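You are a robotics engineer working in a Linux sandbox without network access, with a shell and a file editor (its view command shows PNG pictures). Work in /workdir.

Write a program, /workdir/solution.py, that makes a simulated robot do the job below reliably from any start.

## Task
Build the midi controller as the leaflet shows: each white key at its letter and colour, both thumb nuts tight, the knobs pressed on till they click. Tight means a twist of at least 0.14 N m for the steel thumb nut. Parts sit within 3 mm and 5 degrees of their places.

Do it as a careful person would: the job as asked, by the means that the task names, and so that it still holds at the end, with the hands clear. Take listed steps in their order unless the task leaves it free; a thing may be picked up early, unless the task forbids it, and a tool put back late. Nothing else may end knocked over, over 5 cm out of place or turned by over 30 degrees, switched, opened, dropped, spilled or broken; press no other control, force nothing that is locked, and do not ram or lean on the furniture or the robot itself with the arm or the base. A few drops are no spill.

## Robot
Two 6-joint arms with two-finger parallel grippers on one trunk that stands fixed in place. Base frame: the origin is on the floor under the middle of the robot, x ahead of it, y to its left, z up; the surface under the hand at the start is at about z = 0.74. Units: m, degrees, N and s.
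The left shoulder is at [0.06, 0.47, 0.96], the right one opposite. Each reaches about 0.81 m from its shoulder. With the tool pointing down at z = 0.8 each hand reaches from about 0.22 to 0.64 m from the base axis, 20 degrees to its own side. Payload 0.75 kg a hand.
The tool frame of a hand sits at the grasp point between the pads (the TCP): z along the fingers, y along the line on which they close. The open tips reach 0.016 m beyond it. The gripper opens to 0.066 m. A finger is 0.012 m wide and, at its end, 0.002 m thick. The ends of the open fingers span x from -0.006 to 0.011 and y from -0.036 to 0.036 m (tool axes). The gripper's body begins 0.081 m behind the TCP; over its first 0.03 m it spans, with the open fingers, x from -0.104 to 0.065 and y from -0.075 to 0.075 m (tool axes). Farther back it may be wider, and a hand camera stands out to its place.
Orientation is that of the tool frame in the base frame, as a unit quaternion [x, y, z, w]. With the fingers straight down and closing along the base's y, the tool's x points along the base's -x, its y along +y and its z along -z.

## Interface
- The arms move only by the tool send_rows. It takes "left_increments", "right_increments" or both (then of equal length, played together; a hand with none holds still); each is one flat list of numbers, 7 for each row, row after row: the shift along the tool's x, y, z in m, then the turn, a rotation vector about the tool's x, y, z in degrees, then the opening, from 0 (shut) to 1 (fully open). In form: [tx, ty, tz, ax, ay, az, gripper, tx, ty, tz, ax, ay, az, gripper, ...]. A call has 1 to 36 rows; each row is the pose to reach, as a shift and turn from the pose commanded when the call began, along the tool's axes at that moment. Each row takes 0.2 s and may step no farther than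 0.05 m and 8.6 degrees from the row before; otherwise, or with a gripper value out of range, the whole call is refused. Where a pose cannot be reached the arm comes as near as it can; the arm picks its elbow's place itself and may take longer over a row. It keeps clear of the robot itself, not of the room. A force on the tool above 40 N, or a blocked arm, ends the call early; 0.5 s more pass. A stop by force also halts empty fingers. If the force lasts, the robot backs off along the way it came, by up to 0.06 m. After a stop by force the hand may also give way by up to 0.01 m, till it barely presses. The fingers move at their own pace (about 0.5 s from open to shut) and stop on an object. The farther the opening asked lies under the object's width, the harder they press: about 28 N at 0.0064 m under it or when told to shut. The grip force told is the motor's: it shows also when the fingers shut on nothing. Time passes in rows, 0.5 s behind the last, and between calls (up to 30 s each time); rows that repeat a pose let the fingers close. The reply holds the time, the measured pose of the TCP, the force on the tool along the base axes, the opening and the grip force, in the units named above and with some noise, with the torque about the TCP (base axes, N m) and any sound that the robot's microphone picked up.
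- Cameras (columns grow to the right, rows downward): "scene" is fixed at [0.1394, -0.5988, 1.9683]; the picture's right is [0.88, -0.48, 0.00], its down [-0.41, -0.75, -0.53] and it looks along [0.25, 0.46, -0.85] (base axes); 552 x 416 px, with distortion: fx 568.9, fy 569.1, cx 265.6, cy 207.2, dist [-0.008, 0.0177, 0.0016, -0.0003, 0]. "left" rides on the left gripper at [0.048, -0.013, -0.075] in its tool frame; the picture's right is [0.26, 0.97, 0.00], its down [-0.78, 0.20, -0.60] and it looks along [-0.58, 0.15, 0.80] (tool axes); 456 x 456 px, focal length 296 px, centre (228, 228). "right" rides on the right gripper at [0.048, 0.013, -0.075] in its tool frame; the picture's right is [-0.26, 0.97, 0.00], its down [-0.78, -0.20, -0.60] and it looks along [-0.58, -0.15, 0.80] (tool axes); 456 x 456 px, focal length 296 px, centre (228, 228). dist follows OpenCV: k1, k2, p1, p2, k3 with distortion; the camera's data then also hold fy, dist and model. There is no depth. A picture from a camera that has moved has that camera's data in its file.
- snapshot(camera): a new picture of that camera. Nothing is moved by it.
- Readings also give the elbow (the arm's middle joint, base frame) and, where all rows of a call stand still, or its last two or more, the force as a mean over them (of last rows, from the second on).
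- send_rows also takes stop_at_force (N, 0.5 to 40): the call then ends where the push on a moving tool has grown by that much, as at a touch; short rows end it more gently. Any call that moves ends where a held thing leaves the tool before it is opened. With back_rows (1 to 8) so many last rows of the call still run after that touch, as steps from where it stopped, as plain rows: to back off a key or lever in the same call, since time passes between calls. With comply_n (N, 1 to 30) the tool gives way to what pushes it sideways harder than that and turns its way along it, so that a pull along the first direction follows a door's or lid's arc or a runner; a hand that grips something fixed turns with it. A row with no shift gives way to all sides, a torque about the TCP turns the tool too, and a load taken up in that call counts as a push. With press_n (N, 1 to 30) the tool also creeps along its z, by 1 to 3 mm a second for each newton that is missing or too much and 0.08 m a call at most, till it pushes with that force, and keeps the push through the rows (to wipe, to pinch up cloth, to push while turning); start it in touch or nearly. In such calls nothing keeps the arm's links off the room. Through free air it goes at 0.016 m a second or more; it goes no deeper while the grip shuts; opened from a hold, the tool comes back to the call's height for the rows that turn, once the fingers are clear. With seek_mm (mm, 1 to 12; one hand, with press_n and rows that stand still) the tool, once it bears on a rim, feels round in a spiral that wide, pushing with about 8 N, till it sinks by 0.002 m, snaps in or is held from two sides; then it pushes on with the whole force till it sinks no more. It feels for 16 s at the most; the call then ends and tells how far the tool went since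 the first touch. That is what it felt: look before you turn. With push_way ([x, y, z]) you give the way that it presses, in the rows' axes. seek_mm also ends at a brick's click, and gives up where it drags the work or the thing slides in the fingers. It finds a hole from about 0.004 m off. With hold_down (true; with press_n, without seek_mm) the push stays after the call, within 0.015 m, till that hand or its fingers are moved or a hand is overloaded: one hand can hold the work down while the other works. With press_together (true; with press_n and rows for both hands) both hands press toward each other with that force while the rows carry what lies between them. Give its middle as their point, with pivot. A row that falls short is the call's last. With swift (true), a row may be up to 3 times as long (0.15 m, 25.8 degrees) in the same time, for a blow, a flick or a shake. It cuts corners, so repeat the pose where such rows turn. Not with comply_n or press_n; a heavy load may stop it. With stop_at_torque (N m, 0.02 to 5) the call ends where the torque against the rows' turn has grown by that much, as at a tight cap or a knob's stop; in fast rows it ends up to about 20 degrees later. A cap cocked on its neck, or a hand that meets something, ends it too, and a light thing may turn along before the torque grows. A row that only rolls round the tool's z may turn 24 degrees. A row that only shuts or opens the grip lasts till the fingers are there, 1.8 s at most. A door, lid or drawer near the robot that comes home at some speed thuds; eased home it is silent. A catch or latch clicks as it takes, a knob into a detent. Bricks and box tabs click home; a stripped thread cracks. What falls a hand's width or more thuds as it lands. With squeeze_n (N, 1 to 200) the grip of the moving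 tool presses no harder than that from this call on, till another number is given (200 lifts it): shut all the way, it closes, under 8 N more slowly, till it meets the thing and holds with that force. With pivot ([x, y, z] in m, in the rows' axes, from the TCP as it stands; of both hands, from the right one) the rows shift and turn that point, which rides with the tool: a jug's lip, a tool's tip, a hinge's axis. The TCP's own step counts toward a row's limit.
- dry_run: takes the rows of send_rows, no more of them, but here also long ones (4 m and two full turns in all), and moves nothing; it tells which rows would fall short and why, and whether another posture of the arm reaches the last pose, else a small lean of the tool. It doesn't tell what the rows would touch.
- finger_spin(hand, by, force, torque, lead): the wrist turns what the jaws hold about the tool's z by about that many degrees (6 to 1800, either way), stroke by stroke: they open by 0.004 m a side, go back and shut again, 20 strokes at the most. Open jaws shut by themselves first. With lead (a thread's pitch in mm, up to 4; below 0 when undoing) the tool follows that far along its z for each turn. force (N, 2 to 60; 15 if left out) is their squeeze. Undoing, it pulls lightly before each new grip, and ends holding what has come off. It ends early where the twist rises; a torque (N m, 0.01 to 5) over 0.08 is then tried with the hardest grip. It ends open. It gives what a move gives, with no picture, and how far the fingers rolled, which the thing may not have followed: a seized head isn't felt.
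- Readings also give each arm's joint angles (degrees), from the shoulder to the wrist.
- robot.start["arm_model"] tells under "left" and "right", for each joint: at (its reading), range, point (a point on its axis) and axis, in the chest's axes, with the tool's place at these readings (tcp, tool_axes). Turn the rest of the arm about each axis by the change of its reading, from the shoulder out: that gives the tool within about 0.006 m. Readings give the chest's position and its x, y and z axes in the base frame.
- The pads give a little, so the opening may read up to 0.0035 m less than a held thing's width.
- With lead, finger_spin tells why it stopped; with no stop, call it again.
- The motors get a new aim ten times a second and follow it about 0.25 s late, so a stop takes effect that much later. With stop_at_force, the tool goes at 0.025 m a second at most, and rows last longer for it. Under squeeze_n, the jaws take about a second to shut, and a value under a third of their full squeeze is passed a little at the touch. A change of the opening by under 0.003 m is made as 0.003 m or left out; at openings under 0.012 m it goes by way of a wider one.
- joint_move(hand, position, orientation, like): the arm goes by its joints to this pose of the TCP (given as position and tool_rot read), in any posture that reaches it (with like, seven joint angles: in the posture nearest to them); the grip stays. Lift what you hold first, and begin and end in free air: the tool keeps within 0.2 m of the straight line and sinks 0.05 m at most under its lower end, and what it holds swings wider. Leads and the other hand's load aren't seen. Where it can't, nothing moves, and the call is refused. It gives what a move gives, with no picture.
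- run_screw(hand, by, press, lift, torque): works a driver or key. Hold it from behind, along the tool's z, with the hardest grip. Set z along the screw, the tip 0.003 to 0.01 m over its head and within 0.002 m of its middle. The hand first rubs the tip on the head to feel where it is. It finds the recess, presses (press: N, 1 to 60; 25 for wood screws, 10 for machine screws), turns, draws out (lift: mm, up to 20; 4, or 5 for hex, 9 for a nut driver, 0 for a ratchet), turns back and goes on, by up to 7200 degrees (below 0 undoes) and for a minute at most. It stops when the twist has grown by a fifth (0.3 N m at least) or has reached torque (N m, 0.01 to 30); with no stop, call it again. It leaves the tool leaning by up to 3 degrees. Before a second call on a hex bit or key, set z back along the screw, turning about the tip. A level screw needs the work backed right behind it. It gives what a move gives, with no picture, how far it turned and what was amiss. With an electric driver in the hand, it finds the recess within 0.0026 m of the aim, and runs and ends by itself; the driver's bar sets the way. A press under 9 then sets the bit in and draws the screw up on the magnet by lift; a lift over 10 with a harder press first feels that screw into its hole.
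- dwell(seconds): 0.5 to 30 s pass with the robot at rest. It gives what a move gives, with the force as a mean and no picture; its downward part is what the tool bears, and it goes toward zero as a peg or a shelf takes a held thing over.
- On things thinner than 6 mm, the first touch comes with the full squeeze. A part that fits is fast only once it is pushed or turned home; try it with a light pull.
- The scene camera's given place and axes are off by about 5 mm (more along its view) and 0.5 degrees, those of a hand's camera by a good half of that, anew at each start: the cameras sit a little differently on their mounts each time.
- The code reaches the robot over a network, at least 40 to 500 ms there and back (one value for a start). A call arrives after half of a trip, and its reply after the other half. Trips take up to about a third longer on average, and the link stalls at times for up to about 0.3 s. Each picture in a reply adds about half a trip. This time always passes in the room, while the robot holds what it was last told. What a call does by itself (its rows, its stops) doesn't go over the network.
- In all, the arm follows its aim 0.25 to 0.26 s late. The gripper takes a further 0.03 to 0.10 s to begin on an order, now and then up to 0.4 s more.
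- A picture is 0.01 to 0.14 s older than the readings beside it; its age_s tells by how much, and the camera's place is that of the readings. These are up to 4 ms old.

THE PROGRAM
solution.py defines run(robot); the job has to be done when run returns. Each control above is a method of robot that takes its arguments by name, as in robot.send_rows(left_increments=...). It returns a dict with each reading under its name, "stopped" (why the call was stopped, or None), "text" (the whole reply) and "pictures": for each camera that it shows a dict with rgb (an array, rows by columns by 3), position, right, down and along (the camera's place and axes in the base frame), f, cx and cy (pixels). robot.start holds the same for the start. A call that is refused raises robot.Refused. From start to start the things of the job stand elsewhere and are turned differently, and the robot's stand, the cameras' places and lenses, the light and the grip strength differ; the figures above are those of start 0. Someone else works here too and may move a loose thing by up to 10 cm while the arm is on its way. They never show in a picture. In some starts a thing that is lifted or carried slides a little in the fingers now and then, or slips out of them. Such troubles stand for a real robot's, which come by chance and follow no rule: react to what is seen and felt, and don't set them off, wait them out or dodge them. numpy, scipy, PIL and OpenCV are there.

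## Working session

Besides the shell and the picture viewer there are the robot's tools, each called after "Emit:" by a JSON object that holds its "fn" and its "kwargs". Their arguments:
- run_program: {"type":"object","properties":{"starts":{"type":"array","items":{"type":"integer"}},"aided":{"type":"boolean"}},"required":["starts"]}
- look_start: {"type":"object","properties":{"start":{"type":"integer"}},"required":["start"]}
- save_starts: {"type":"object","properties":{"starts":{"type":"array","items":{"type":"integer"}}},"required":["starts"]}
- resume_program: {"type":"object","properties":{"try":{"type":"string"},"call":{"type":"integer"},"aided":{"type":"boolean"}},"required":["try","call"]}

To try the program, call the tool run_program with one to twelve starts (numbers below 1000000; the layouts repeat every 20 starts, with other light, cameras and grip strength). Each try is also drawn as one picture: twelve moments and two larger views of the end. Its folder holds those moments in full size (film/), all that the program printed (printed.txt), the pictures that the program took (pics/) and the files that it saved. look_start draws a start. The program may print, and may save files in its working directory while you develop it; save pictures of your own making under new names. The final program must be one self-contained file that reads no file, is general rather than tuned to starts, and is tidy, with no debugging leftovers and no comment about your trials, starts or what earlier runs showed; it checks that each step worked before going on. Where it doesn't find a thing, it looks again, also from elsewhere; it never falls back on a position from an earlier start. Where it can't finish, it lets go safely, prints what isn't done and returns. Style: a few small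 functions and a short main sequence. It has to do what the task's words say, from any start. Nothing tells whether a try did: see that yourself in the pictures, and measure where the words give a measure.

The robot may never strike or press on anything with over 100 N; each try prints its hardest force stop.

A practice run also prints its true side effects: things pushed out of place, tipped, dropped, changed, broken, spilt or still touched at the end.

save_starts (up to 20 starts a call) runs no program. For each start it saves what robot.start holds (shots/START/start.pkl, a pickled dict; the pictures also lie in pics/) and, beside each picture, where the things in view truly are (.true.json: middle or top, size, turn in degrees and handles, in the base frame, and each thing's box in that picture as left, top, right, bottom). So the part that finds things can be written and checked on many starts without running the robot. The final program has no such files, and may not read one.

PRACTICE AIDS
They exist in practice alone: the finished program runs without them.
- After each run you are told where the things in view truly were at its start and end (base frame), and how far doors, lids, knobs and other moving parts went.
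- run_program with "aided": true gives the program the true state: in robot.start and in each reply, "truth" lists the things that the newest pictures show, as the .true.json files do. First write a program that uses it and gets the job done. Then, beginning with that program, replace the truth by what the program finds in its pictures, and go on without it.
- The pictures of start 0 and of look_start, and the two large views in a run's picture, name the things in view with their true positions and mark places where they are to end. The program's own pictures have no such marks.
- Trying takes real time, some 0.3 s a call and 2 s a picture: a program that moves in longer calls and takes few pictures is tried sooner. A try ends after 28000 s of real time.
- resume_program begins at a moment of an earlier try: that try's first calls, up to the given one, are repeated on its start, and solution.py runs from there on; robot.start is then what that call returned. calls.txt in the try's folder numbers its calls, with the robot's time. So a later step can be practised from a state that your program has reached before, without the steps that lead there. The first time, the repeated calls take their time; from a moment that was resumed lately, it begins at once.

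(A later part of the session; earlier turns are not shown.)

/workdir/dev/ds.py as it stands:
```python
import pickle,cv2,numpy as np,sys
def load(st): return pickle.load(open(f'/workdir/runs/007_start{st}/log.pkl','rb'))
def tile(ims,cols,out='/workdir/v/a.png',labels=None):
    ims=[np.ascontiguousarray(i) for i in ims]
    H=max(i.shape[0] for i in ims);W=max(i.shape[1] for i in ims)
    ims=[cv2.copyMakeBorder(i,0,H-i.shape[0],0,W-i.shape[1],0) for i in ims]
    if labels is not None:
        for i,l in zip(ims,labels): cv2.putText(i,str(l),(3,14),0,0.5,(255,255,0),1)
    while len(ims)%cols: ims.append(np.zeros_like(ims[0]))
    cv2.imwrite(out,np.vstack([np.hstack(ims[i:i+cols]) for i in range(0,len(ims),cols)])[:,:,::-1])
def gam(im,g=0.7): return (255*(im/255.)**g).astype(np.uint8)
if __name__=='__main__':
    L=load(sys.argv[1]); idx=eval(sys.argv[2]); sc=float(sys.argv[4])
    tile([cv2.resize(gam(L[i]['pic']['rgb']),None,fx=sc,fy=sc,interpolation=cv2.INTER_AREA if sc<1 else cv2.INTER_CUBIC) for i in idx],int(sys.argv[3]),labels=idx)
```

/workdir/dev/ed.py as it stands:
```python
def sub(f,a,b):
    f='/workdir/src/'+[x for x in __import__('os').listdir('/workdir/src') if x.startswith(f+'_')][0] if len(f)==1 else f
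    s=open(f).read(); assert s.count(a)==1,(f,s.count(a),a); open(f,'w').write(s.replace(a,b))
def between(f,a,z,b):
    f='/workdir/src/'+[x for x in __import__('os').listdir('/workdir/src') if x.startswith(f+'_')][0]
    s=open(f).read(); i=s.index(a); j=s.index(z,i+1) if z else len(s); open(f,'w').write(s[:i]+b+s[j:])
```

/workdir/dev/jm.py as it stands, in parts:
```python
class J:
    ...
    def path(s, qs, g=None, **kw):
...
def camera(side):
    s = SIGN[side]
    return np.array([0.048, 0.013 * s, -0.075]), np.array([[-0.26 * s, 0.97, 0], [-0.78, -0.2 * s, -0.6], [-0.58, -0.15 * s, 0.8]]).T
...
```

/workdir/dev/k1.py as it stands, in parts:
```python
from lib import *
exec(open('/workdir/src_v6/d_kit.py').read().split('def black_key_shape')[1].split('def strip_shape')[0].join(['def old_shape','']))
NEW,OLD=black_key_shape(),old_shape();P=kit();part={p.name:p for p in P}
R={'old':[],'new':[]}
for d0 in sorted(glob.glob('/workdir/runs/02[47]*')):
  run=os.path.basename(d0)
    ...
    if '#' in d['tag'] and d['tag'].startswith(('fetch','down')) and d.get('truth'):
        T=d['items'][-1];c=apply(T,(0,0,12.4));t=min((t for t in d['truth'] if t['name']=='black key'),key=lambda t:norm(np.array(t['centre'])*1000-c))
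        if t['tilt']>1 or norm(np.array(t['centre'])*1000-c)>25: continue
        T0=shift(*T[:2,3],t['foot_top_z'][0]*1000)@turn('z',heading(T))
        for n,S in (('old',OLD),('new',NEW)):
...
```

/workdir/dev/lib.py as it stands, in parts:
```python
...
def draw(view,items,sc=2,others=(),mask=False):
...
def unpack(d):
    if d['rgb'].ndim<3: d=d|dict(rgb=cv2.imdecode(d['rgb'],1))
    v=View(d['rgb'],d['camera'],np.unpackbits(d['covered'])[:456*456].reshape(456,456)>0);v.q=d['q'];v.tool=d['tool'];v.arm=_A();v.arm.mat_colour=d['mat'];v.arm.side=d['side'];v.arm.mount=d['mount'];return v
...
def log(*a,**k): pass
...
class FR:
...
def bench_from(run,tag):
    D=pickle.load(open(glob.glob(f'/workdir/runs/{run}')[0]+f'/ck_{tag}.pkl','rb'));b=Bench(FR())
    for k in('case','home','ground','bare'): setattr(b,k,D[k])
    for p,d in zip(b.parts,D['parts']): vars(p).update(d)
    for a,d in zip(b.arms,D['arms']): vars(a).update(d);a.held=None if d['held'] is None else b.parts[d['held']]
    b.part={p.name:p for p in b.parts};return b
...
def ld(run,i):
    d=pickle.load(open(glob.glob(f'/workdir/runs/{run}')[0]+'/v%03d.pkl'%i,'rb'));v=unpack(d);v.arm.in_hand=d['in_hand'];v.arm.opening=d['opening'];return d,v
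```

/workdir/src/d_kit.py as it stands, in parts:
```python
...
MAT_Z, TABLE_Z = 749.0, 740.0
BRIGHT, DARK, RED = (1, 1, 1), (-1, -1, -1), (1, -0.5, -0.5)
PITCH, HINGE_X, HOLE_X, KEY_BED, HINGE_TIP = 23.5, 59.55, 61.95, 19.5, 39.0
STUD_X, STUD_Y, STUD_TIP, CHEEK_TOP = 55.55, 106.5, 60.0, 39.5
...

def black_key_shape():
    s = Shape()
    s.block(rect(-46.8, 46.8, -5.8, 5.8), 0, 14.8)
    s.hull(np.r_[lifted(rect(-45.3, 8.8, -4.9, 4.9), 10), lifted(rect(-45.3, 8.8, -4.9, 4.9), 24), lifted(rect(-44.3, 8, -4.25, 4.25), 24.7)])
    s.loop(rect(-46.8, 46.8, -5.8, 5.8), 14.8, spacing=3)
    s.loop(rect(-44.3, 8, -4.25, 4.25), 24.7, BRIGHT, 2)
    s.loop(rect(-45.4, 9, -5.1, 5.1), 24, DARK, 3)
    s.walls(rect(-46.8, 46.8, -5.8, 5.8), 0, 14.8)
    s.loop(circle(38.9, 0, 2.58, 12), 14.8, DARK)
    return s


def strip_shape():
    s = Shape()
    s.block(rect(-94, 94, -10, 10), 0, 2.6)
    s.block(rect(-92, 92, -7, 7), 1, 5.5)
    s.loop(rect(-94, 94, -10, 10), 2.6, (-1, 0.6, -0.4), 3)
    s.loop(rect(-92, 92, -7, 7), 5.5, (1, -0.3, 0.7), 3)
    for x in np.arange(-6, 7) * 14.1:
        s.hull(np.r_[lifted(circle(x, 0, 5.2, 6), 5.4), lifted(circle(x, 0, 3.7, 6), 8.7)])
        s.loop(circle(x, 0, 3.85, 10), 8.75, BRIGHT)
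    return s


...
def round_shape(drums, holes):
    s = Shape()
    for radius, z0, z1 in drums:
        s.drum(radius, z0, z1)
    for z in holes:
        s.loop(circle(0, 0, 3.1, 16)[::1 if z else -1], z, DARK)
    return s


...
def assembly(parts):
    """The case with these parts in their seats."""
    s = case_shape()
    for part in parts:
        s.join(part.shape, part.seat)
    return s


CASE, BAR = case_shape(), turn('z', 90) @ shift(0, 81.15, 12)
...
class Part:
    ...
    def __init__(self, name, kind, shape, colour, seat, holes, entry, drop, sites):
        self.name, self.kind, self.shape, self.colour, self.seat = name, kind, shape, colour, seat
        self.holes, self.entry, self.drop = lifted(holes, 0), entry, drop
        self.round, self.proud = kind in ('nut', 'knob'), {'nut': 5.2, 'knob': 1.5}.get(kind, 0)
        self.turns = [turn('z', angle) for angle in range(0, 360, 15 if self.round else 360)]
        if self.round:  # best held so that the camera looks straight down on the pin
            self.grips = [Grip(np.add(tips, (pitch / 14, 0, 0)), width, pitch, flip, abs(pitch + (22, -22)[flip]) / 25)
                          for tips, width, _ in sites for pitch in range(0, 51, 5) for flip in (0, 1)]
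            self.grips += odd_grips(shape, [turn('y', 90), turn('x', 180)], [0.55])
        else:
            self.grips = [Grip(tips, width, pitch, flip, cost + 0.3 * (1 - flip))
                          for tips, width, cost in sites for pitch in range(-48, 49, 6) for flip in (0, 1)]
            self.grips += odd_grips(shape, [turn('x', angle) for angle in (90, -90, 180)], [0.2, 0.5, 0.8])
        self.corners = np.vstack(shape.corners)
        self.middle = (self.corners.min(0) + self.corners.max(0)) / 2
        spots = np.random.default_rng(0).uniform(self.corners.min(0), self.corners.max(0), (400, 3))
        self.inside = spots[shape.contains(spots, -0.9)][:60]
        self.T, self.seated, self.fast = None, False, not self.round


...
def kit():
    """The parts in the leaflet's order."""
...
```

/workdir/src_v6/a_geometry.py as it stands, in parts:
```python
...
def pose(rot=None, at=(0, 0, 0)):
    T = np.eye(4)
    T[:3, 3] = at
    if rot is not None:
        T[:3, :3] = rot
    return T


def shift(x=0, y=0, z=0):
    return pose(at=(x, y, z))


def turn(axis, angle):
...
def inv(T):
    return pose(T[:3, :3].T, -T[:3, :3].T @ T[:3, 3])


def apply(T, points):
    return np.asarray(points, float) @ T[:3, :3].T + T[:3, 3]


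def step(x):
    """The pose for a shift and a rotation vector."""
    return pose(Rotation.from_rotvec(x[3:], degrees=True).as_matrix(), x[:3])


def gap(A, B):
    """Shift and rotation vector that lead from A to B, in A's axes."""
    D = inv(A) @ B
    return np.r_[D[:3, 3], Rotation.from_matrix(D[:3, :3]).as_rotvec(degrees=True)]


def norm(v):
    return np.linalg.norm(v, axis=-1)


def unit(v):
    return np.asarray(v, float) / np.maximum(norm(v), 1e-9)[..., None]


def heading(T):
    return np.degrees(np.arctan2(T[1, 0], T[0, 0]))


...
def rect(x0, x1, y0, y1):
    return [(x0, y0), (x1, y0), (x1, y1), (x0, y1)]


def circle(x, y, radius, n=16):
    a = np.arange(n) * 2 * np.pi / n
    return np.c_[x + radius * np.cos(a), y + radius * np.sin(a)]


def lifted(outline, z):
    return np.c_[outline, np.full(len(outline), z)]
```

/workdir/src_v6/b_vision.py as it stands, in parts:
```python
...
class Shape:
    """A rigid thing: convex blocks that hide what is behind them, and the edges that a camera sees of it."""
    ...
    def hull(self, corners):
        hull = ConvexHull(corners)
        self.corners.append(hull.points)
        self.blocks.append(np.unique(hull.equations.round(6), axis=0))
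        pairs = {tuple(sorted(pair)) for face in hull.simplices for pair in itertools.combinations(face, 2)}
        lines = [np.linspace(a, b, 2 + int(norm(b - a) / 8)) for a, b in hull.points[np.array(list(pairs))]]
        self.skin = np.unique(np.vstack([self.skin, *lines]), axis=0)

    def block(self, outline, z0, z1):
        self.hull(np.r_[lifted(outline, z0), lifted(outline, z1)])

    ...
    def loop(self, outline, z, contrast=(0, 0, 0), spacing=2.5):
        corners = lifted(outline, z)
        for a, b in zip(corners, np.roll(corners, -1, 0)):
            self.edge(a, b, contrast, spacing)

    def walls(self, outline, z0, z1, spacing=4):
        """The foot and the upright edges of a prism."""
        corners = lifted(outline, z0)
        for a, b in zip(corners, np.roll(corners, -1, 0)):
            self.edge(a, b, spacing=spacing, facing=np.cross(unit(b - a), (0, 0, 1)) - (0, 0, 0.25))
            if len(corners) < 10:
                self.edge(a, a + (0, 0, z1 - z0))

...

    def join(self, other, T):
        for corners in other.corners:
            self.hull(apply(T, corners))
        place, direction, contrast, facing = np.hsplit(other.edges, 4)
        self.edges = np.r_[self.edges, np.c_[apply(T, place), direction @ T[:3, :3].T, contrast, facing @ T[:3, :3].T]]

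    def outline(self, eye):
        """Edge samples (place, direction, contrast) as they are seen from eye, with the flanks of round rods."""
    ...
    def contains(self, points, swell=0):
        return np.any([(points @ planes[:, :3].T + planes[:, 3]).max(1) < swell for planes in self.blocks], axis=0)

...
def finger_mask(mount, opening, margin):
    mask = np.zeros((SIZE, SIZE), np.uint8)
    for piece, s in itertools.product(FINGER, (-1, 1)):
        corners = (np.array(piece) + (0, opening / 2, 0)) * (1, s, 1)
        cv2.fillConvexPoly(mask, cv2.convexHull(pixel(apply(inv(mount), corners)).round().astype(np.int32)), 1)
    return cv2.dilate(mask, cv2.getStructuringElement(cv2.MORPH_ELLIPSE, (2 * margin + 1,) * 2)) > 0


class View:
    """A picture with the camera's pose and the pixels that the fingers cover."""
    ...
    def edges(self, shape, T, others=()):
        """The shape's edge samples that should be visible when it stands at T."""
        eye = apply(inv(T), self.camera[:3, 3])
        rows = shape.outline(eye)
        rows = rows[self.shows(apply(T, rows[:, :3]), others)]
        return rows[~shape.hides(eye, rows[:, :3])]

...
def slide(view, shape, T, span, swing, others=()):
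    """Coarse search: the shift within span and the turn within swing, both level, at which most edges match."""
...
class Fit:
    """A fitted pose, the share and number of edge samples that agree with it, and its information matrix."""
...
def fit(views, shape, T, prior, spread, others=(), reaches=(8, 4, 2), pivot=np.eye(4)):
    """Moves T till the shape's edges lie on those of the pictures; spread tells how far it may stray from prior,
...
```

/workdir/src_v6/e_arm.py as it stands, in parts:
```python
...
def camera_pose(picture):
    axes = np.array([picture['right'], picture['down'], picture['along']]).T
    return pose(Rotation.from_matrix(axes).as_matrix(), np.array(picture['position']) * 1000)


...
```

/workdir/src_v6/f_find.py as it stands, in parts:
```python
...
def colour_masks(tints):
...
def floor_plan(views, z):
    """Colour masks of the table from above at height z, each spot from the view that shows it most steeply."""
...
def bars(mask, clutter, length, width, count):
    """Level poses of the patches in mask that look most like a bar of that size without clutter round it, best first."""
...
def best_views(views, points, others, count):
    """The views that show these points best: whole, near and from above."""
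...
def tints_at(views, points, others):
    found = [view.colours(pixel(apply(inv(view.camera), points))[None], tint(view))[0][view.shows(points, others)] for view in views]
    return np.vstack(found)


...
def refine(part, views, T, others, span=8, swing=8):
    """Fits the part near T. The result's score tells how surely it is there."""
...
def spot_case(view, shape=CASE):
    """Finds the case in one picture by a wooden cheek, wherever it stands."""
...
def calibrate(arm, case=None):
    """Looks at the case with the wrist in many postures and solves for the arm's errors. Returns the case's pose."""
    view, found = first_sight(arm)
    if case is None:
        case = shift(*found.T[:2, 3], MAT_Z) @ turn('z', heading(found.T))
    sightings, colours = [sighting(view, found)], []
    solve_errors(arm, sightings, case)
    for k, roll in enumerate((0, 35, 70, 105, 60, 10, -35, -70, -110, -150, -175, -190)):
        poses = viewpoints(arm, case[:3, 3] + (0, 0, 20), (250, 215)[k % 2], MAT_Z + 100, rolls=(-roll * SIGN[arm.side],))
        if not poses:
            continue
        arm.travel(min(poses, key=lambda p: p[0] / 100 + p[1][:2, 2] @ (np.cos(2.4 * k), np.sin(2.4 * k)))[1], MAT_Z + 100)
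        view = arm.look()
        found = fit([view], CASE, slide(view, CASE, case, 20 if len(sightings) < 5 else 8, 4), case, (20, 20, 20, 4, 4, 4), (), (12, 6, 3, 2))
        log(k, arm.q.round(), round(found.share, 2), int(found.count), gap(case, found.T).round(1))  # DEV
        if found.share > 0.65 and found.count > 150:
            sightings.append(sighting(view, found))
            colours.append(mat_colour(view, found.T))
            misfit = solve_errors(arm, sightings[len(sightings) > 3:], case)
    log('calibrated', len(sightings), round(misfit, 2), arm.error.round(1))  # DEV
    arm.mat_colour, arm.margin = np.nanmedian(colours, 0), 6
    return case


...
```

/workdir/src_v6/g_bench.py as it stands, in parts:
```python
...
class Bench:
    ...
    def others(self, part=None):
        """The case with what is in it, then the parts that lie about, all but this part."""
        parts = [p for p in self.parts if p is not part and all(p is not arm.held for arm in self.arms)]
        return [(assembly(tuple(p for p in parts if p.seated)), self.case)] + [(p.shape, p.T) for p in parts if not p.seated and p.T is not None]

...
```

```bash
cd /workdir; cat dev/c4.py; grep -h "handover" runs/0[12][0-6]*/log.txt | head; ls runs/027_start33 runs/027_start33/pics | head -30; ls runs/027_start35/*.pkl | grep -v "/v0"; grep -n "not where" runs/027_start*/printed.txt | grep -v "#"
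```

```text
from lib import *
import json
STAND={0:(0,0),10:(0,0),12:(0,0),1:(-50,0),11:(-50,0),14:(-50,0),2:(-100,-150),4:(0,-50),6:(0,-50),5:(-100,0),9:(-100,-50),16:(-100,-50),15:(-100,-100),17:(-100,-100),19:(-100,-100)}
def truth(st):
    d={}
    for f in glob.glob(f'/workdir/shots/{st%20}/pics/*.true.json'):
        for t in json.load(open(f))['things']: d[t['name'],tuple(t['centre'])]=t
    return list(d.values())
def survey_data(st,run='009'):
    d=pickle.load(open(f'/workdir/runs/{run}_start{st}/survey.pkl','rb'))
    dx,dy=STAND.get(st%20,(-50,-100))
    V=[unpack(v) for v in d['views']]
    for side in SIGN:
        W=[v for v in V if v.arm.side==side];m=np.nanmedian([mat_colour(v,d['case']) for v in W if v.shows(apply(d['case'],[(54,0,19.4)]))[0]],0)
        for v in W: v.arm.mat_colour=m/m.mean()*v.arm.mat_colour.mean()
    return V,d['case'],shift(575+dx,40+dy,749)@inv(d['case'])
if __name__=='__main__':
  ims=[]
  for st in eval(sys.argv[1]):
    V,case,toT=survey_data(st);t0=time.time()
    plan=floor_plan(V,MAT_Z+10);ground=ground_plan(V);mat=ground==TABLE_Z
    P=kit();others=[(CASE,case)];TT=truth(st);im=planpic(plan);s=''
    for p in sorted(P,key=lambda p:-np.ptp(p.corners,axis=0)[0]):
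        f=search(p,V,plan,others,ground)
        if f.T is None: s+=f' [{p.name} none]';continue
        p.T=f.T;others.append((p.shape,f.T));c=apply(toT@f.T,p.middle)
        t=min(TT,key=lambda t:norm(np.array(t['centre'])*1000-c));e=norm(np.array(t['centre'])*1000-c);tilt=np.degrees(np.arccos(f.T[2,2]))
        same=t['name'].replace('low ','')==p.name.lower() or p.kind in ('black','nut','rail') and p.kind in t['name']
        s+=f' {p.name[:2] if p.kind!="strip" else "st"}{f.score*100:.0f}'+(f'/t{tilt:.0f}' if tilt>4 else '')+('' if e<4 and same and abs(tilt-t.get('tilt',0))<5 else f'<{c[0]:.0f},{c[1]:.0f},{c[2]:.0f}>' if e>12 else f'!({e:.0f},{t.get("tilt")},{t["name"]})')
    print(st,f'{time.time()-t0:.0f}s',s)
    h=heights(others)>0;cv2.drawContours(im,cv2.findContours(h[::-1,::-1].astype(np.uint8),cv2.RETR_LIST,1)[0],-1,(255,0,255),1);cv2.drawContours(im,cv2.findContours(mat[::-1,::-1].astype(np.uint8),cv2.RETR_LIST,1)[0],-1,(0,255,255),1);ims.append(im)
  tile(ims,2,out=sys.argv[2])
runs/027_start33:
calls.txt
ck_end.pkl
film
film.png
log.txt
pics
printed.txt
solution.py
trace.pkl

runs/027_start33/pics:
000_left.json
000_left.png
000_right.json
000_right.png
000_scene.json
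000_scene.png
008_left.json
008_left.png
012_left.json
012_left.png
015_left.json
015_left.png
018_left.json
018_left.png
021_left.json
021_left.png
024_left.json
024_left.png
runs/027_start35/ck_C_key.pkl
runs/027_start35/ck_D_key.pkl
runs/027_start35/ck_E_key.pkl
runs/027_start35/ck_F_key.pkl
runs/027_start35/ck_contact_strip.pkl
runs/027_start35/ck_drawn.pkl
runs/027_start35/ck_end.pkl
runs/027_start35/ck_survey.pkl
runs/027_start35/survey0.pkl
runs/027_start35/trace.pkl
runs/027_start20/printed.txt:1:high C key: the high C key is not where it was
```

```bash
cd /workdir; python3 - <<'P'
import cv2,numpy as np,glob
fs=sorted(glob.glob('runs/027_start33/pics/*left.png')+glob.glob('runs/027_start33/pics/*right.png'))
print(fs)
ims=[cv2.imread(f) for f in fs[:8]]
while len(ims)%4: ims.append(ims[0]*0)
cv2.imwrite('v/a.png',np.vstack([np.hstack(ims[i:i+4]) for i in range(0,len(ims),4)]))
P
cat runs/027_start33/printed.txt | tail -8; head -20 runs/027_start33/log.txt | cut -c1-150
```

```text
['runs/027_start33/pics/000_left.png', 'runs/027_start33/pics/000_right.png', 'runs/027_start33/pics/008_left.png', 'runs/027_start33/pics/012_left.png', 'runs/027_start33/pics/015_left.png', 'runs/027_start33/pics/018_left.png', 'runs/027_start33/pics/021_left.png', 'runs/027_start33/pics/024_left.png']
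  File "solution.py", line 1021, in calibrate
    view, found = first_sight(arm)
                  ~~~~~~~~~~~^^^^^
  File "solution.py", line 1016, in first_sight
    raise Stuck('the case is not to be seen')
<run_path>.Stuck: the case is not to be seen

0 of 19 17
start 16
Traceback (most recent call last):
  File "solution.py", line 1817, in run
    b.survey();checkpoint(b,'survey')
    ~~~~~~~~^^
  File "solution.py", line 1113, in survey
    self.case = self.home = calibrate(self.use(arm), self.home)
                            ~~~~~~~~~^^^^^^^^^^^^^^^^^^^^^^^^^^
  File "solution.py", line 1021, in calibrate
    view, found = first_sight(arm)
                  ~~~~~~~~~~~^^^^^
  File "solution.py", line 1016, in first_sight
    raise Stuck('the case is not to be seen')
<run_path>.Stuck: the case is not to be seen

CHECKPOINT end 17 cpu 17
```

View /workdir/v/a.png

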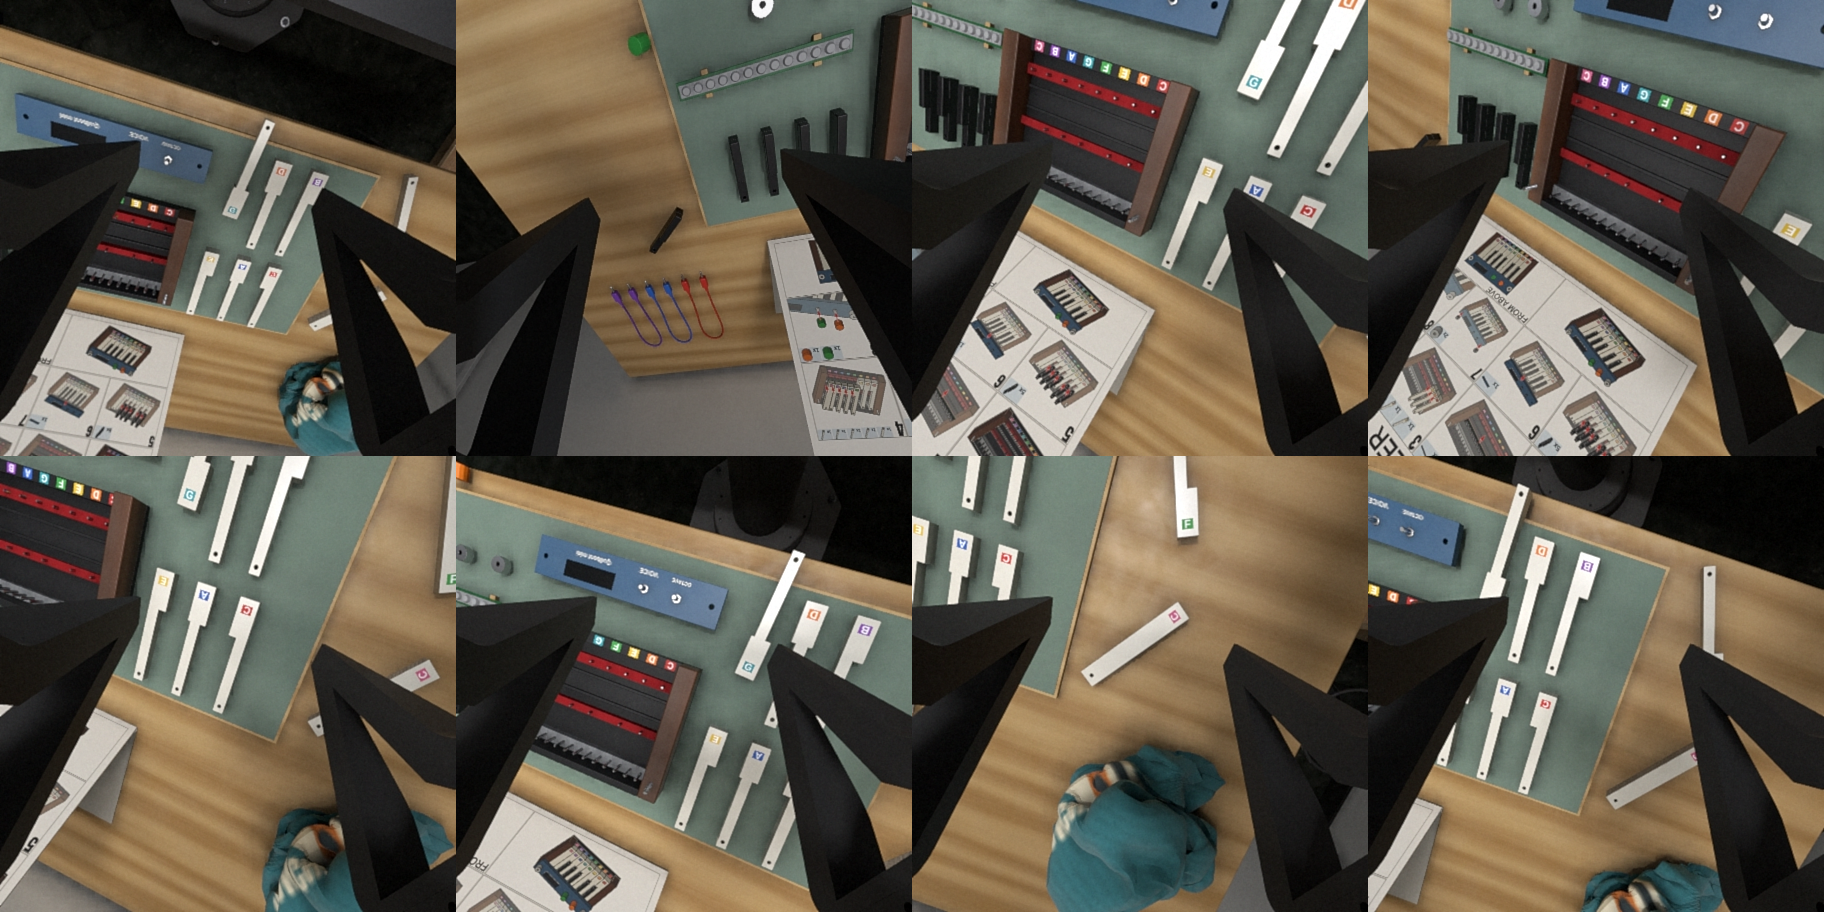

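```bash
cd /workdir/dev; cat > k2.py <<'P'
from lib import *
import json
b=Bench(FR())
def first(run,side,k=0):
    d=glob.glob(f'/workdir/runs/{run}')[0];a=b.arms[side=='right']
    fs=sorted(glob.glob(d+f'/pics/*_{side}.png'))[1:]
    j=json.load(open(fs[k][:-3]+'json'));v=View(cv2.imread(fs[k])[...,::-1],camera_pose(j),finger_mask(a.mount,66,14));v.arm=a;return v
if __name__=='__main__':
  ims=[]
  for k in (0,1):
    v=first('027_start33','left',k);plan=floor_plan([v],MAT_Z+20)
    sp=bars(plan['felt'],plan['felt'],188,11,2);print([(s[:2,3],round(heading(s))) for s in sp])
    best=Fit(None)
    for bar,yaw,x in itertools.product(sp,(90,-90),(54.4,-7.5)):
        T=shift(z=MAT_Z)@bar@turn('z',yaw)@shift(x);U=slide(v,CASE,T,24,9)
        f=fit([v],CASE,U,T,(30,30,20,6,6,8),(),(14,8,5,3,2));print(round(f.share,2),f.T[:3,3],f.T[:3,2])
        if f.share>best.share: best,bT,bU=f,T,U
    ims+=[draw(v,[(CASE,bU)],1.5),draw(v,[(CASE,best.T)],1.5)]
  tile(ims,2,out='/workdir/v/a.png')
P
./py k2.py
```

```text
[(array([476., -26.]), 88), (array([530., -40.]), 84)]
0.3 [420.97   3.6  765.19] [ 0.   -0.12  0.99]
0.26 [481.11 -11.02 742.54] [0.18 0.01 0.98]
0.38 [531.24 -19.65 729.38] [0.06 0.1  0.99]
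0.36 [468.15  -0.93 760.91] [-0.01 -0.09  1.  ]
0.3 [479.19 -43.04 741.95] [0.17 0.04 0.98]
0.28 [536.53 -37.29 758.08] [-0.01 -0.02  1.  ]
0.2 [586.01 -43.17 756.48] [-0.04  0.01  1.  ]
0.39 [529.52 -51.09 732.5 ] [0.06 0.11 0.99]
[(array([478., -38.]), 88), (array([532., -76.]), 84)]
0.25 [418.97 -13.02 772.55] [ 0.04 -0.07  1.  ]
0.23 [482.84 -28.32 750.54] [ 0.12 -0.01  0.99]
0.32 [530.5  -31.92 746.45] [ 0.06 -0.01  1.  ]
0.34 [467.48 -17.93 767.6 ] [-0.02 -0.09  1.  ]
0.25 [476.03 -51.21 764.62] [ 0.2  -0.07  0.98]
0.24 [539.01 -73.03 751.5 ] [ 0.03 -0.08  1.  ]
0.19 [593.02 -95.28 745.72] [-0.13 -0.02  0.99]
0.57 [536.56 -73.47 727.75] [-0.07 -0.08  0.99]
```

View /workdir/v/a.png

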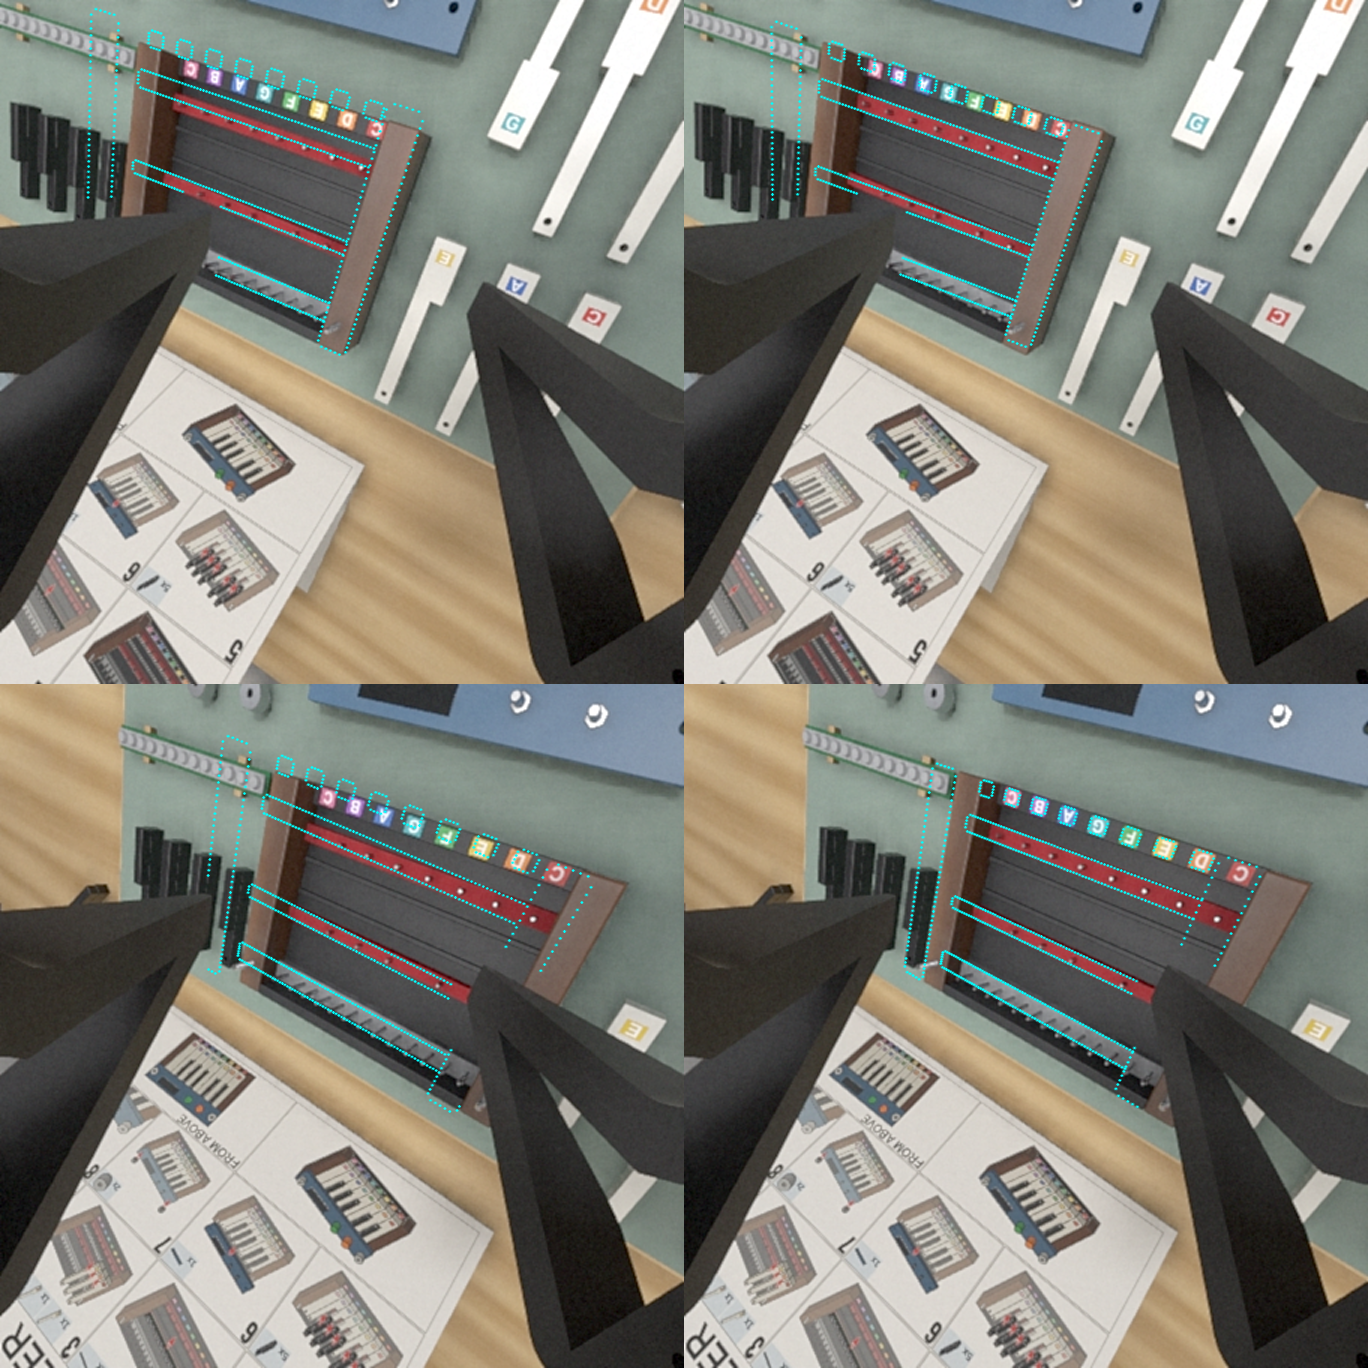

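```bash
cd /workdir/dev; cat > /tmp/e.py <<'P'
from ed import *
between('f','def spot_case','# ---------------------------------------------------------------- calibration','''def spot_case(view, shape=CASE):
    """Finds the case in one picture by a wooden cheek, wherever it stands and however the camera is off."""
    def attempt(T, depth):
        T = pose(at=depth * unit(T[:3, 3] - view.camera[:3, 3])) @ T
        return fit([view], shape, slide(view, shape, T, 26, 9), T, (30, 30, 25, 8, 8, 8), (), (14, 8, 5, 3, 2))
    cheek, fits = floor_plan([view], MAT_Z + 32)['cheek'], [Fit(None)]
    starts = [shift(z=MAT_Z) @ bar @ turn('z', yaw) @ shift(4.5, STUD_Y * side)
              for bar in bars(cheek, cheek, 165, 26, 3) for yaw in (0, 180) for side in (-1, 1)]
    for _ in range(3):
        for depth, T in itertools.product((0, 35, -30), starts):
            fits.append(attempt(T, depth))
            if fits[-1].share > 0.75 and fits[-1].count > 150:
                return fits[-1]
        fits = sorted((found for found in fits if found.count > 150), key=lambda found: -found.share)
        starts = [found.T @ shift(y=y) for found in fits[:3] for y in (0, -PITCH, PITCH)]
    return fits[0] if fits and fits[0].share > 0.66 else None


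''')
P
./py /tmp/e.py; cat > k3.py <<'P'
from k2 import *
runs=[os.path.basename(d) for d in sorted(glob.glob('/workdir/runs/027*'))][int(sys.argv[1])::2]
rng=np.random.default_rng(0)
for run in runs:
    s=run
    for k,pert in ((0,0),(0,1),(0,1))+(((1,0),) if '33' in run else ()):
        v=first(run,'left',k);t0=time.time()
        if pert: v.camera=v.camera@step(rng.normal(size=6)*(8,8,8,3,3,3))
        f=spot_case(v);s+=f' | {f.share:.2f} {f.T[:3,3].round()} ' if f else ' | NONE ';s+=f'{time.time()-t0:.0f}s'
    print(s,flush=True)
P
(./py k3.py 0 > /tmp/o0 2>&1 &  ./py k3.py 1 > /tmp/o1 2>&1; wait); cat /tmp/o0 /tmp/o1
```

```text
027_start20 | 0.88 [564.  31. 755.] 1s | 0.88 [565.  22. 752.] 1s | 0.88 [589.  42. 769.] 1s
027_start22 | 0.77 [ 472. -121.  760.] 1s | 0.77 [ 487. -143.  782.] 5s | 0.76 [ 450. -127.  773.] 1s
027_start24 | 0.87 [579. -16. 759.] 1s | 0.87 [591. -10. 770.] 1s | 0.87 [567. -23. 757.] 1s
027_start26 | 0.87 [585. -16. 748.] 1s | 0.87 [559. -50. 747.] 1s | 0.87 [585.  26. 731.] 1s
027_start28 | 0.83 [518. -38. 726.] 1s | 0.83 [546. -12. 722.] 3s | 0.83 [518. -74. 740.] 1s
027_start35 | 0.80 [478. -73. 768.] 1s | 0.80 [487. -76. 751.] 1s | 0.80 [522. -44. 759.] 1s
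027_start21 | 0.85 [536.  32. 744.] 2s | 0.85 [537.  24. 742.] 1s | 0.85 [562.  42. 757.] 1s
027_start23 | 0.84 [525. -70. 760.] 1s | 0.84 [540. -91. 782.] 6s | 0.84 [505. -79. 768.] 5s
027_start25 | 0.90 [477.  42. 746.] 1s | 0.90 [491.  48. 752.] 1s | 0.90 [467.  37. 748.] 1s
027_start27 | 0.84 [526. -50. 742.] 1s | 0.84 [495. -77. 743.] 1s | 0.84 [523.  -4. 720.] 3s
027_start33 | 0.84 [534. -42. 718.] 3s | 0.84 [562. -16. 716.] 3s | 0.84 [534. -78. 733.] 1s | 0.89 [537. -50. 730.] 3s
027_start38 | 0.86 [527. -43. 723.] 3s | 0.86 [536. -45. 707.] 3s | 0.86 [575. -13. 721.] 3s
```

```bash
cd /workdir/dev; cat > /tmp/e.py <<'P'
from ed import *
sub('f','''        log(k, arm.q.round()''','''        if found.share < 0.65:
            found = spot_case(view) or found
        log(k, arm.q.round()''')
sub('d','''        spots = np.random.default_rng(0).uniform(self.corners.min(0), self.corners.max(0), (400, 3))
        self.inside = spots[shape.contains(spots, -0.9)][:60]
''','''        spots = np.random.default_rng(0).uniform(self.corners.min(0) - 5, self.corners.max(0) + 5, (3000, 3))
        self.inside, self.halo = spots[shape.contains(spots, -1.2)][:120], spots[shape.contains(spots, 5) & ~shape.contains(spots, 2.5)][:300]
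''')
sub('d','''        s.join(part.shape, part.seat)
''','''        s.join(part.shape, part.seat, edges=part.kind != 'strip')  # the strip has too much play to tell where the case is
''')
sub('b','def join(self, other, T):','def join(self, other, T, edges):')
sub('b','np.hsplit(other.edges, 4)','np.hsplit(other.edges[:None if edges else 0], 4)')
sub('b','''        rows = shape.outline(eye)
''','''        rows = shape.outline(eye)
        rows[:, 6:] *= T[2, 2] > 0.6
''')
sub('d','s.loop(circle(0, 0, 3.1, 16)[::1 if z else -1], z, DARK)','s.loop(circle(0, 0, 3.1, 16), z, DARK)')
P
./py /tmp/e.py; cat > k4.py <<'P'
from lib import *
def backdrop(view,points):
    eye=view.camera[:3,3];return eye+(points-eye)*(eye[2]-TABLE_Z)/(eye[2]-points[:,2:])
def stats(part,T,views,others):
    t=tints_at(views,apply(T,part.inside),others)
    if not len(t): return 0,0,0
    m=colour_masks(t)
    h=np.vstack([tints_at([v],backdrop(v,apply(T,part.halo)),[*others,(part.shape,T)]) for v in views])
    return m['grey' if part.kind=='white' else part.colour].mean(),1-m['bare'].mean(),colour_masks(h)['bare'].mean() if len(h) else -1
if __name__=='__main__':
  R={}
  for d in sorted(glob.glob('/workdir/runs/027*')):
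    run=os.path.basename(d)
    if '33' in run: continue
    b=bench_from(run,'survey');V=[unpack(v) for v in pickle.load(open(d+'/survey0.pkl','rb'))['views']]
    for p in b.parts:
        if p.T is None: print(run,p.name,'none');continue
        o=b.others(p);vs=best_views(V,apply(p.T,p.inside),o,3);f=fit(vs,p.shape,p.T,p.T,(3,3,3,5,3,3),o,(3,2))
        R.setdefault(p.kind,[]).append((*stats(p,f.T,vs,o),f.share))
        if p.kind in('white','black'):
            for n,X in (('flip',turn('z',180)),('side',turn('x',90))):
                M=pose(at=p.middle);U=p.T@M@X@inv(M);f=refine(p,vs,U,o);R.setdefault(p.kind+n,[]).append((*stats(p,f.T,vs,o),f.share))
  for k in R: print(k,len(R[k]),*[n+str(np.percentile(np.array(R[k])[:,j],(0,5,50,95,100))) for j,n in enumerate(('in','nb','halo','share'))])
P
./py k4.py
```

```text
027_start26 A# key none
strip 11 in[0.9  0.9  0.92 0.95 0.95] nb[0.9  0.9  0.92 0.95 0.95] halo[1. 1. 1. 1. 1.] share[0.6  0.64 0.72 0.77 0.78]
white 88 in[0.74 0.79 0.88 0.97 1.  ] nb[0.75 0.8  0.89 0.99 1.  ] halo[0.99 0.99 1.   1.   1.  ] share[0.82 0.87 0.95 0.98 0.98]
whiteflip 88 in[0.49 0.67 0.78 0.92 0.98] nb[0.49 0.67 0.79 0.92 0.98] halo[0.7  0.74 0.89 1.   1.  ] share[0.39 0.41 0.53 0.76 0.81]
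whiteside 88 in[0.21 0.67 0.83 0.96 1.  ] nb[0.21 0.67 0.85 0.97 1.  ] halo[0.51 0.57 0.87 0.99 1.  ] share[0.32 0.38 0.57 0.78 0.9 ]
black 54 in[0.54 0.66 0.86 0.97 0.99] nb[0.26 0.51 0.74 0.89 0.93] halo[0.99 1.   1.   1.   1.  ] share[0.39 0.46 0.58 0.7  0.87]
blackflip 54 in[0.26 0.47 0.78 0.93 0.97] nb[0.25 0.34 0.68 0.83 0.93] halo[0.72 0.81 0.99 1.   1.  ] share[0.2  0.24 0.35 0.44 0.5 ]
blackside 54 in[0.17 0.19 0.29 0.62 0.69] nb[0.07 0.16 0.24 0.49 0.57] halo[0.64 0.81 0.88 1.   1.  ] share[0.29 0.36 0.56 0.67 0.73]
rail 11 in[0.79 0.8  0.81 0.83 0.83] nb[1. 1. 1. 1. 1.] halo[1. 1. 1. 1. 1.] share[0.7  0.71 0.76 0.82 0.82]
nut 22 in[0.7  0.76 0.95 1.   1.  ] nb[0.7  0.76 0.95 1.   1.  ] halo[0.84 0.85 0.99 1.   1.  ] share[0.53 0.71 0.88 0.98 0.98]
knob 22 in[0.71 0.74 0.97 1.   1.  ] nb[0.23 0.37 0.74 1.   1.  ] halo[0.96 0.97 1.   1.   1.  ] share[0.85 0.88 0.91 0.96 0.96]
```

```bash
cd /workdir/dev; cat > k5.py <<'P'
from lib import *
def mk(inner,outer,oc,up=False):
    s = Shape()
    s.block(rect(-46.8, 46.8, -5.8, 5.8), 0, 14.8)
    s.hull(np.r_[lifted(rect(-45.3, 8.8, -4.9, 4.9), 10), lifted(rect(-45.3, 8.8, -4.9, 4.9), 24), lifted(rect(-44.3, 8, -4.25, 4.25), 24.7)])
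    s.loop(rect(-46.8, 46.8, -5.8, 5.8), 14.8)
    if inner: s.loop(rect(-44.3, 8, -4.25, 4.25), 24.7, BRIGHT, inner)
    if outer: s.loop(rect(-45.4, 9, -5.0, 5.0), 24, oc, outer)
    s.walls(rect(-46.8, 46.8, -5.8, 5.8), 0, 14.8,2.5)
    s.loop(circle(38.9, 0, 2.58, 12), 14.8, DARK)
    return s
exec(open('/workdir/src_v6/d_kit.py').read().split('def black_key_shape')[1].split('def strip_shape')[0].join(['def old_shape','']))
M={'old':old_shape(),'new':black_key_shape(),'in2.5+any3':mk(2.5,3,(0,0,0)),'in2.5':mk(2.5,0,0),'in3+any2':mk(3,2,(0,0,0))}
part={p.name:p for p in kit()};R={n:dict(f=[],s=[],i=[]) for n in M};rng=np.random.default_rng(0)
for d0 in sorted(glob.glob('/workdir/runs/02[47]*')):
  run=os.path.basename(d0)
  if run[:3]=='027' and '33' not in run:
    b=bench_from(run,'survey');V=[unpack(v) for v in pickle.load(open(d0+'/survey0.pkl','rb'))['views']]
    for p in b.parts:
        if p.kind=='black' and p.T is not None:
            o=b.others(p);vs=best_views(V,apply(p.T,p.inside),o,3)
            for n,S in M.items(): R[n]['s'].append(fit(vs,S,p.T,p.T,(3,3,3,5,3,3),o,(3,2)).share)
  for i in range(45,130):
    try: d,v=ld(run,i)
    except: continue
    if '#' in d['tag'] and d['tag'].startswith('in') and '28' not in run:
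        C=d['items'][0];p=part[d['tag'][3:]];k=list(part).index(p.name);A=assembly(tuple(list(part.values())[:k]))
        for n,S in M.items():
            st=C@p.seat;f=fit([v],S,st,st,(0.7,0.7,5,1.5,3,0.5),[(A,C)],(8,5,3,2));R[n]['i'].append(np.r_[(apply(inv(st)@f.T,p.holes)-p.holes).ravel(),f.share])
    if '#' in d['tag'] and d['tag'].startswith(('fetch','down')) and d.get('truth'):
        T=d['items'][-1];c=apply(T,(0,0,12.4));t=min((t for t in d['truth'] if t['name']=='black key'),key=lambda t:norm(np.array(t['centre'])*1000-c))
        if t['tilt']>1 or norm(np.array(t['centre'])*1000-c)>25: continue
        T0=shift(*T[:2,3],t['foot_top_z'][0]*1000)@turn('z',heading(T))
        for n,S in M.items():
            for k in range(3):
                st=T0@step(np.random.default_rng(k).normal(size=6)*(1.5,1.5,1,0,0,1))
                f=max((fit([v],S,U,st,(6,6,2,3,2,6),(),(8,4,3,2)) for U in (st,slide(v,S,st,8,6))),key=lambda f:f.share)
                R[n]['f'].append(np.r_[gap(T0,f.T),f.share])
for n in R:
    A=np.array(R[n]['f']).reshape(-1,3,7);I=np.array(R[n]['i'])
    print(n,'\n fetch mean',A.mean((0,1)),'sd',A.reshape(-1,7).std(0),'within',A.std(1).mean(0),'\n survey',np.percentile(R[n]['s'],(0,5,50)),'\n in',len(I),I.mean(0),I.std(0),I[:,-1].min().round(2))
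P
./py k5.py
```

```text
old 
 fetch mean [ 0.34  0.11  0.15 -0.6   0.1  -0.07  0.84] sd [0.58 0.6  0.6  1.67 0.34 0.39 0.07] within [0.16 0.25 0.46 0.94 0.15 0.21 0.02] 
 survey [0.58 0.65 0.78] 
 in 18 [ 0.06  0.14 -0.07  0.07  0.15  0.28  0.66] [0.15 0.32 1.39 0.14 0.3  1.27 0.11] 0.39
new 
 fetch mean [ 0.18  0.2   0.46  0.22 -0.25  0.05  0.78] sd [0.56 0.58 0.39 1.37 0.25 0.39 0.09] within [0.08 0.17 0.27 0.4  0.09 0.06 0.01] 
 survey [0.39 0.46 0.58] 
 in 18 [-0.03 -0.01  0.39 -0.02 -0.11  0.11  0.58] [0.11 0.28 0.73 0.11 0.24 0.59 0.13] 0.36
in2.5+any3 
 fetch mean [ 0.23  0.22  0.3   0.15 -0.19  0.03  0.8 ] sd [0.56 0.65 0.53 1.43 0.27 0.47 0.08] within [0.12 0.28 0.38 0.61 0.12 0.18 0.02] 
 survey [0.46 0.52 0.65] 
 in 18 [ 0.03  0.06  0.11  0.04  0.04 -0.    0.63] [0.11 0.32 1.11 0.1  0.35 1.51 0.12] 0.39
in2.5 
 fetch mean [ 0.24  0.21  0.25  0.2  -0.41  0.02  0.87] sd [0.56 0.59 0.41 1.3  0.2  0.4  0.09] within [0.07 0.13 0.27 0.32 0.07 0.05 0.01] 
 survey [0.45 0.5  0.64] 
 in 18 [ 0.03 -0.06 -0.14  0.04 -0.13 -0.55  0.64] [0.13 0.34 0.94 0.12 0.27 0.99 0.16] 0.33
in3+any2 
 fetch mean [ 0.3   0.16  0.11 -0.17 -0.15  0.1   0.79] sd [0.58 0.56 0.71 1.06 0.31 0.47 0.08] within [0.15 0.22 0.42 0.47 0.15 0.22 0.02] 
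 survey [0.49 0.56 0.68] 
 in 18 [ 0.02  0.17 -0.06  0.03  0.17  0.13  0.63] [0.15 0.32 1.29 0.15 0.32 1.64 0.13] 0.36
```

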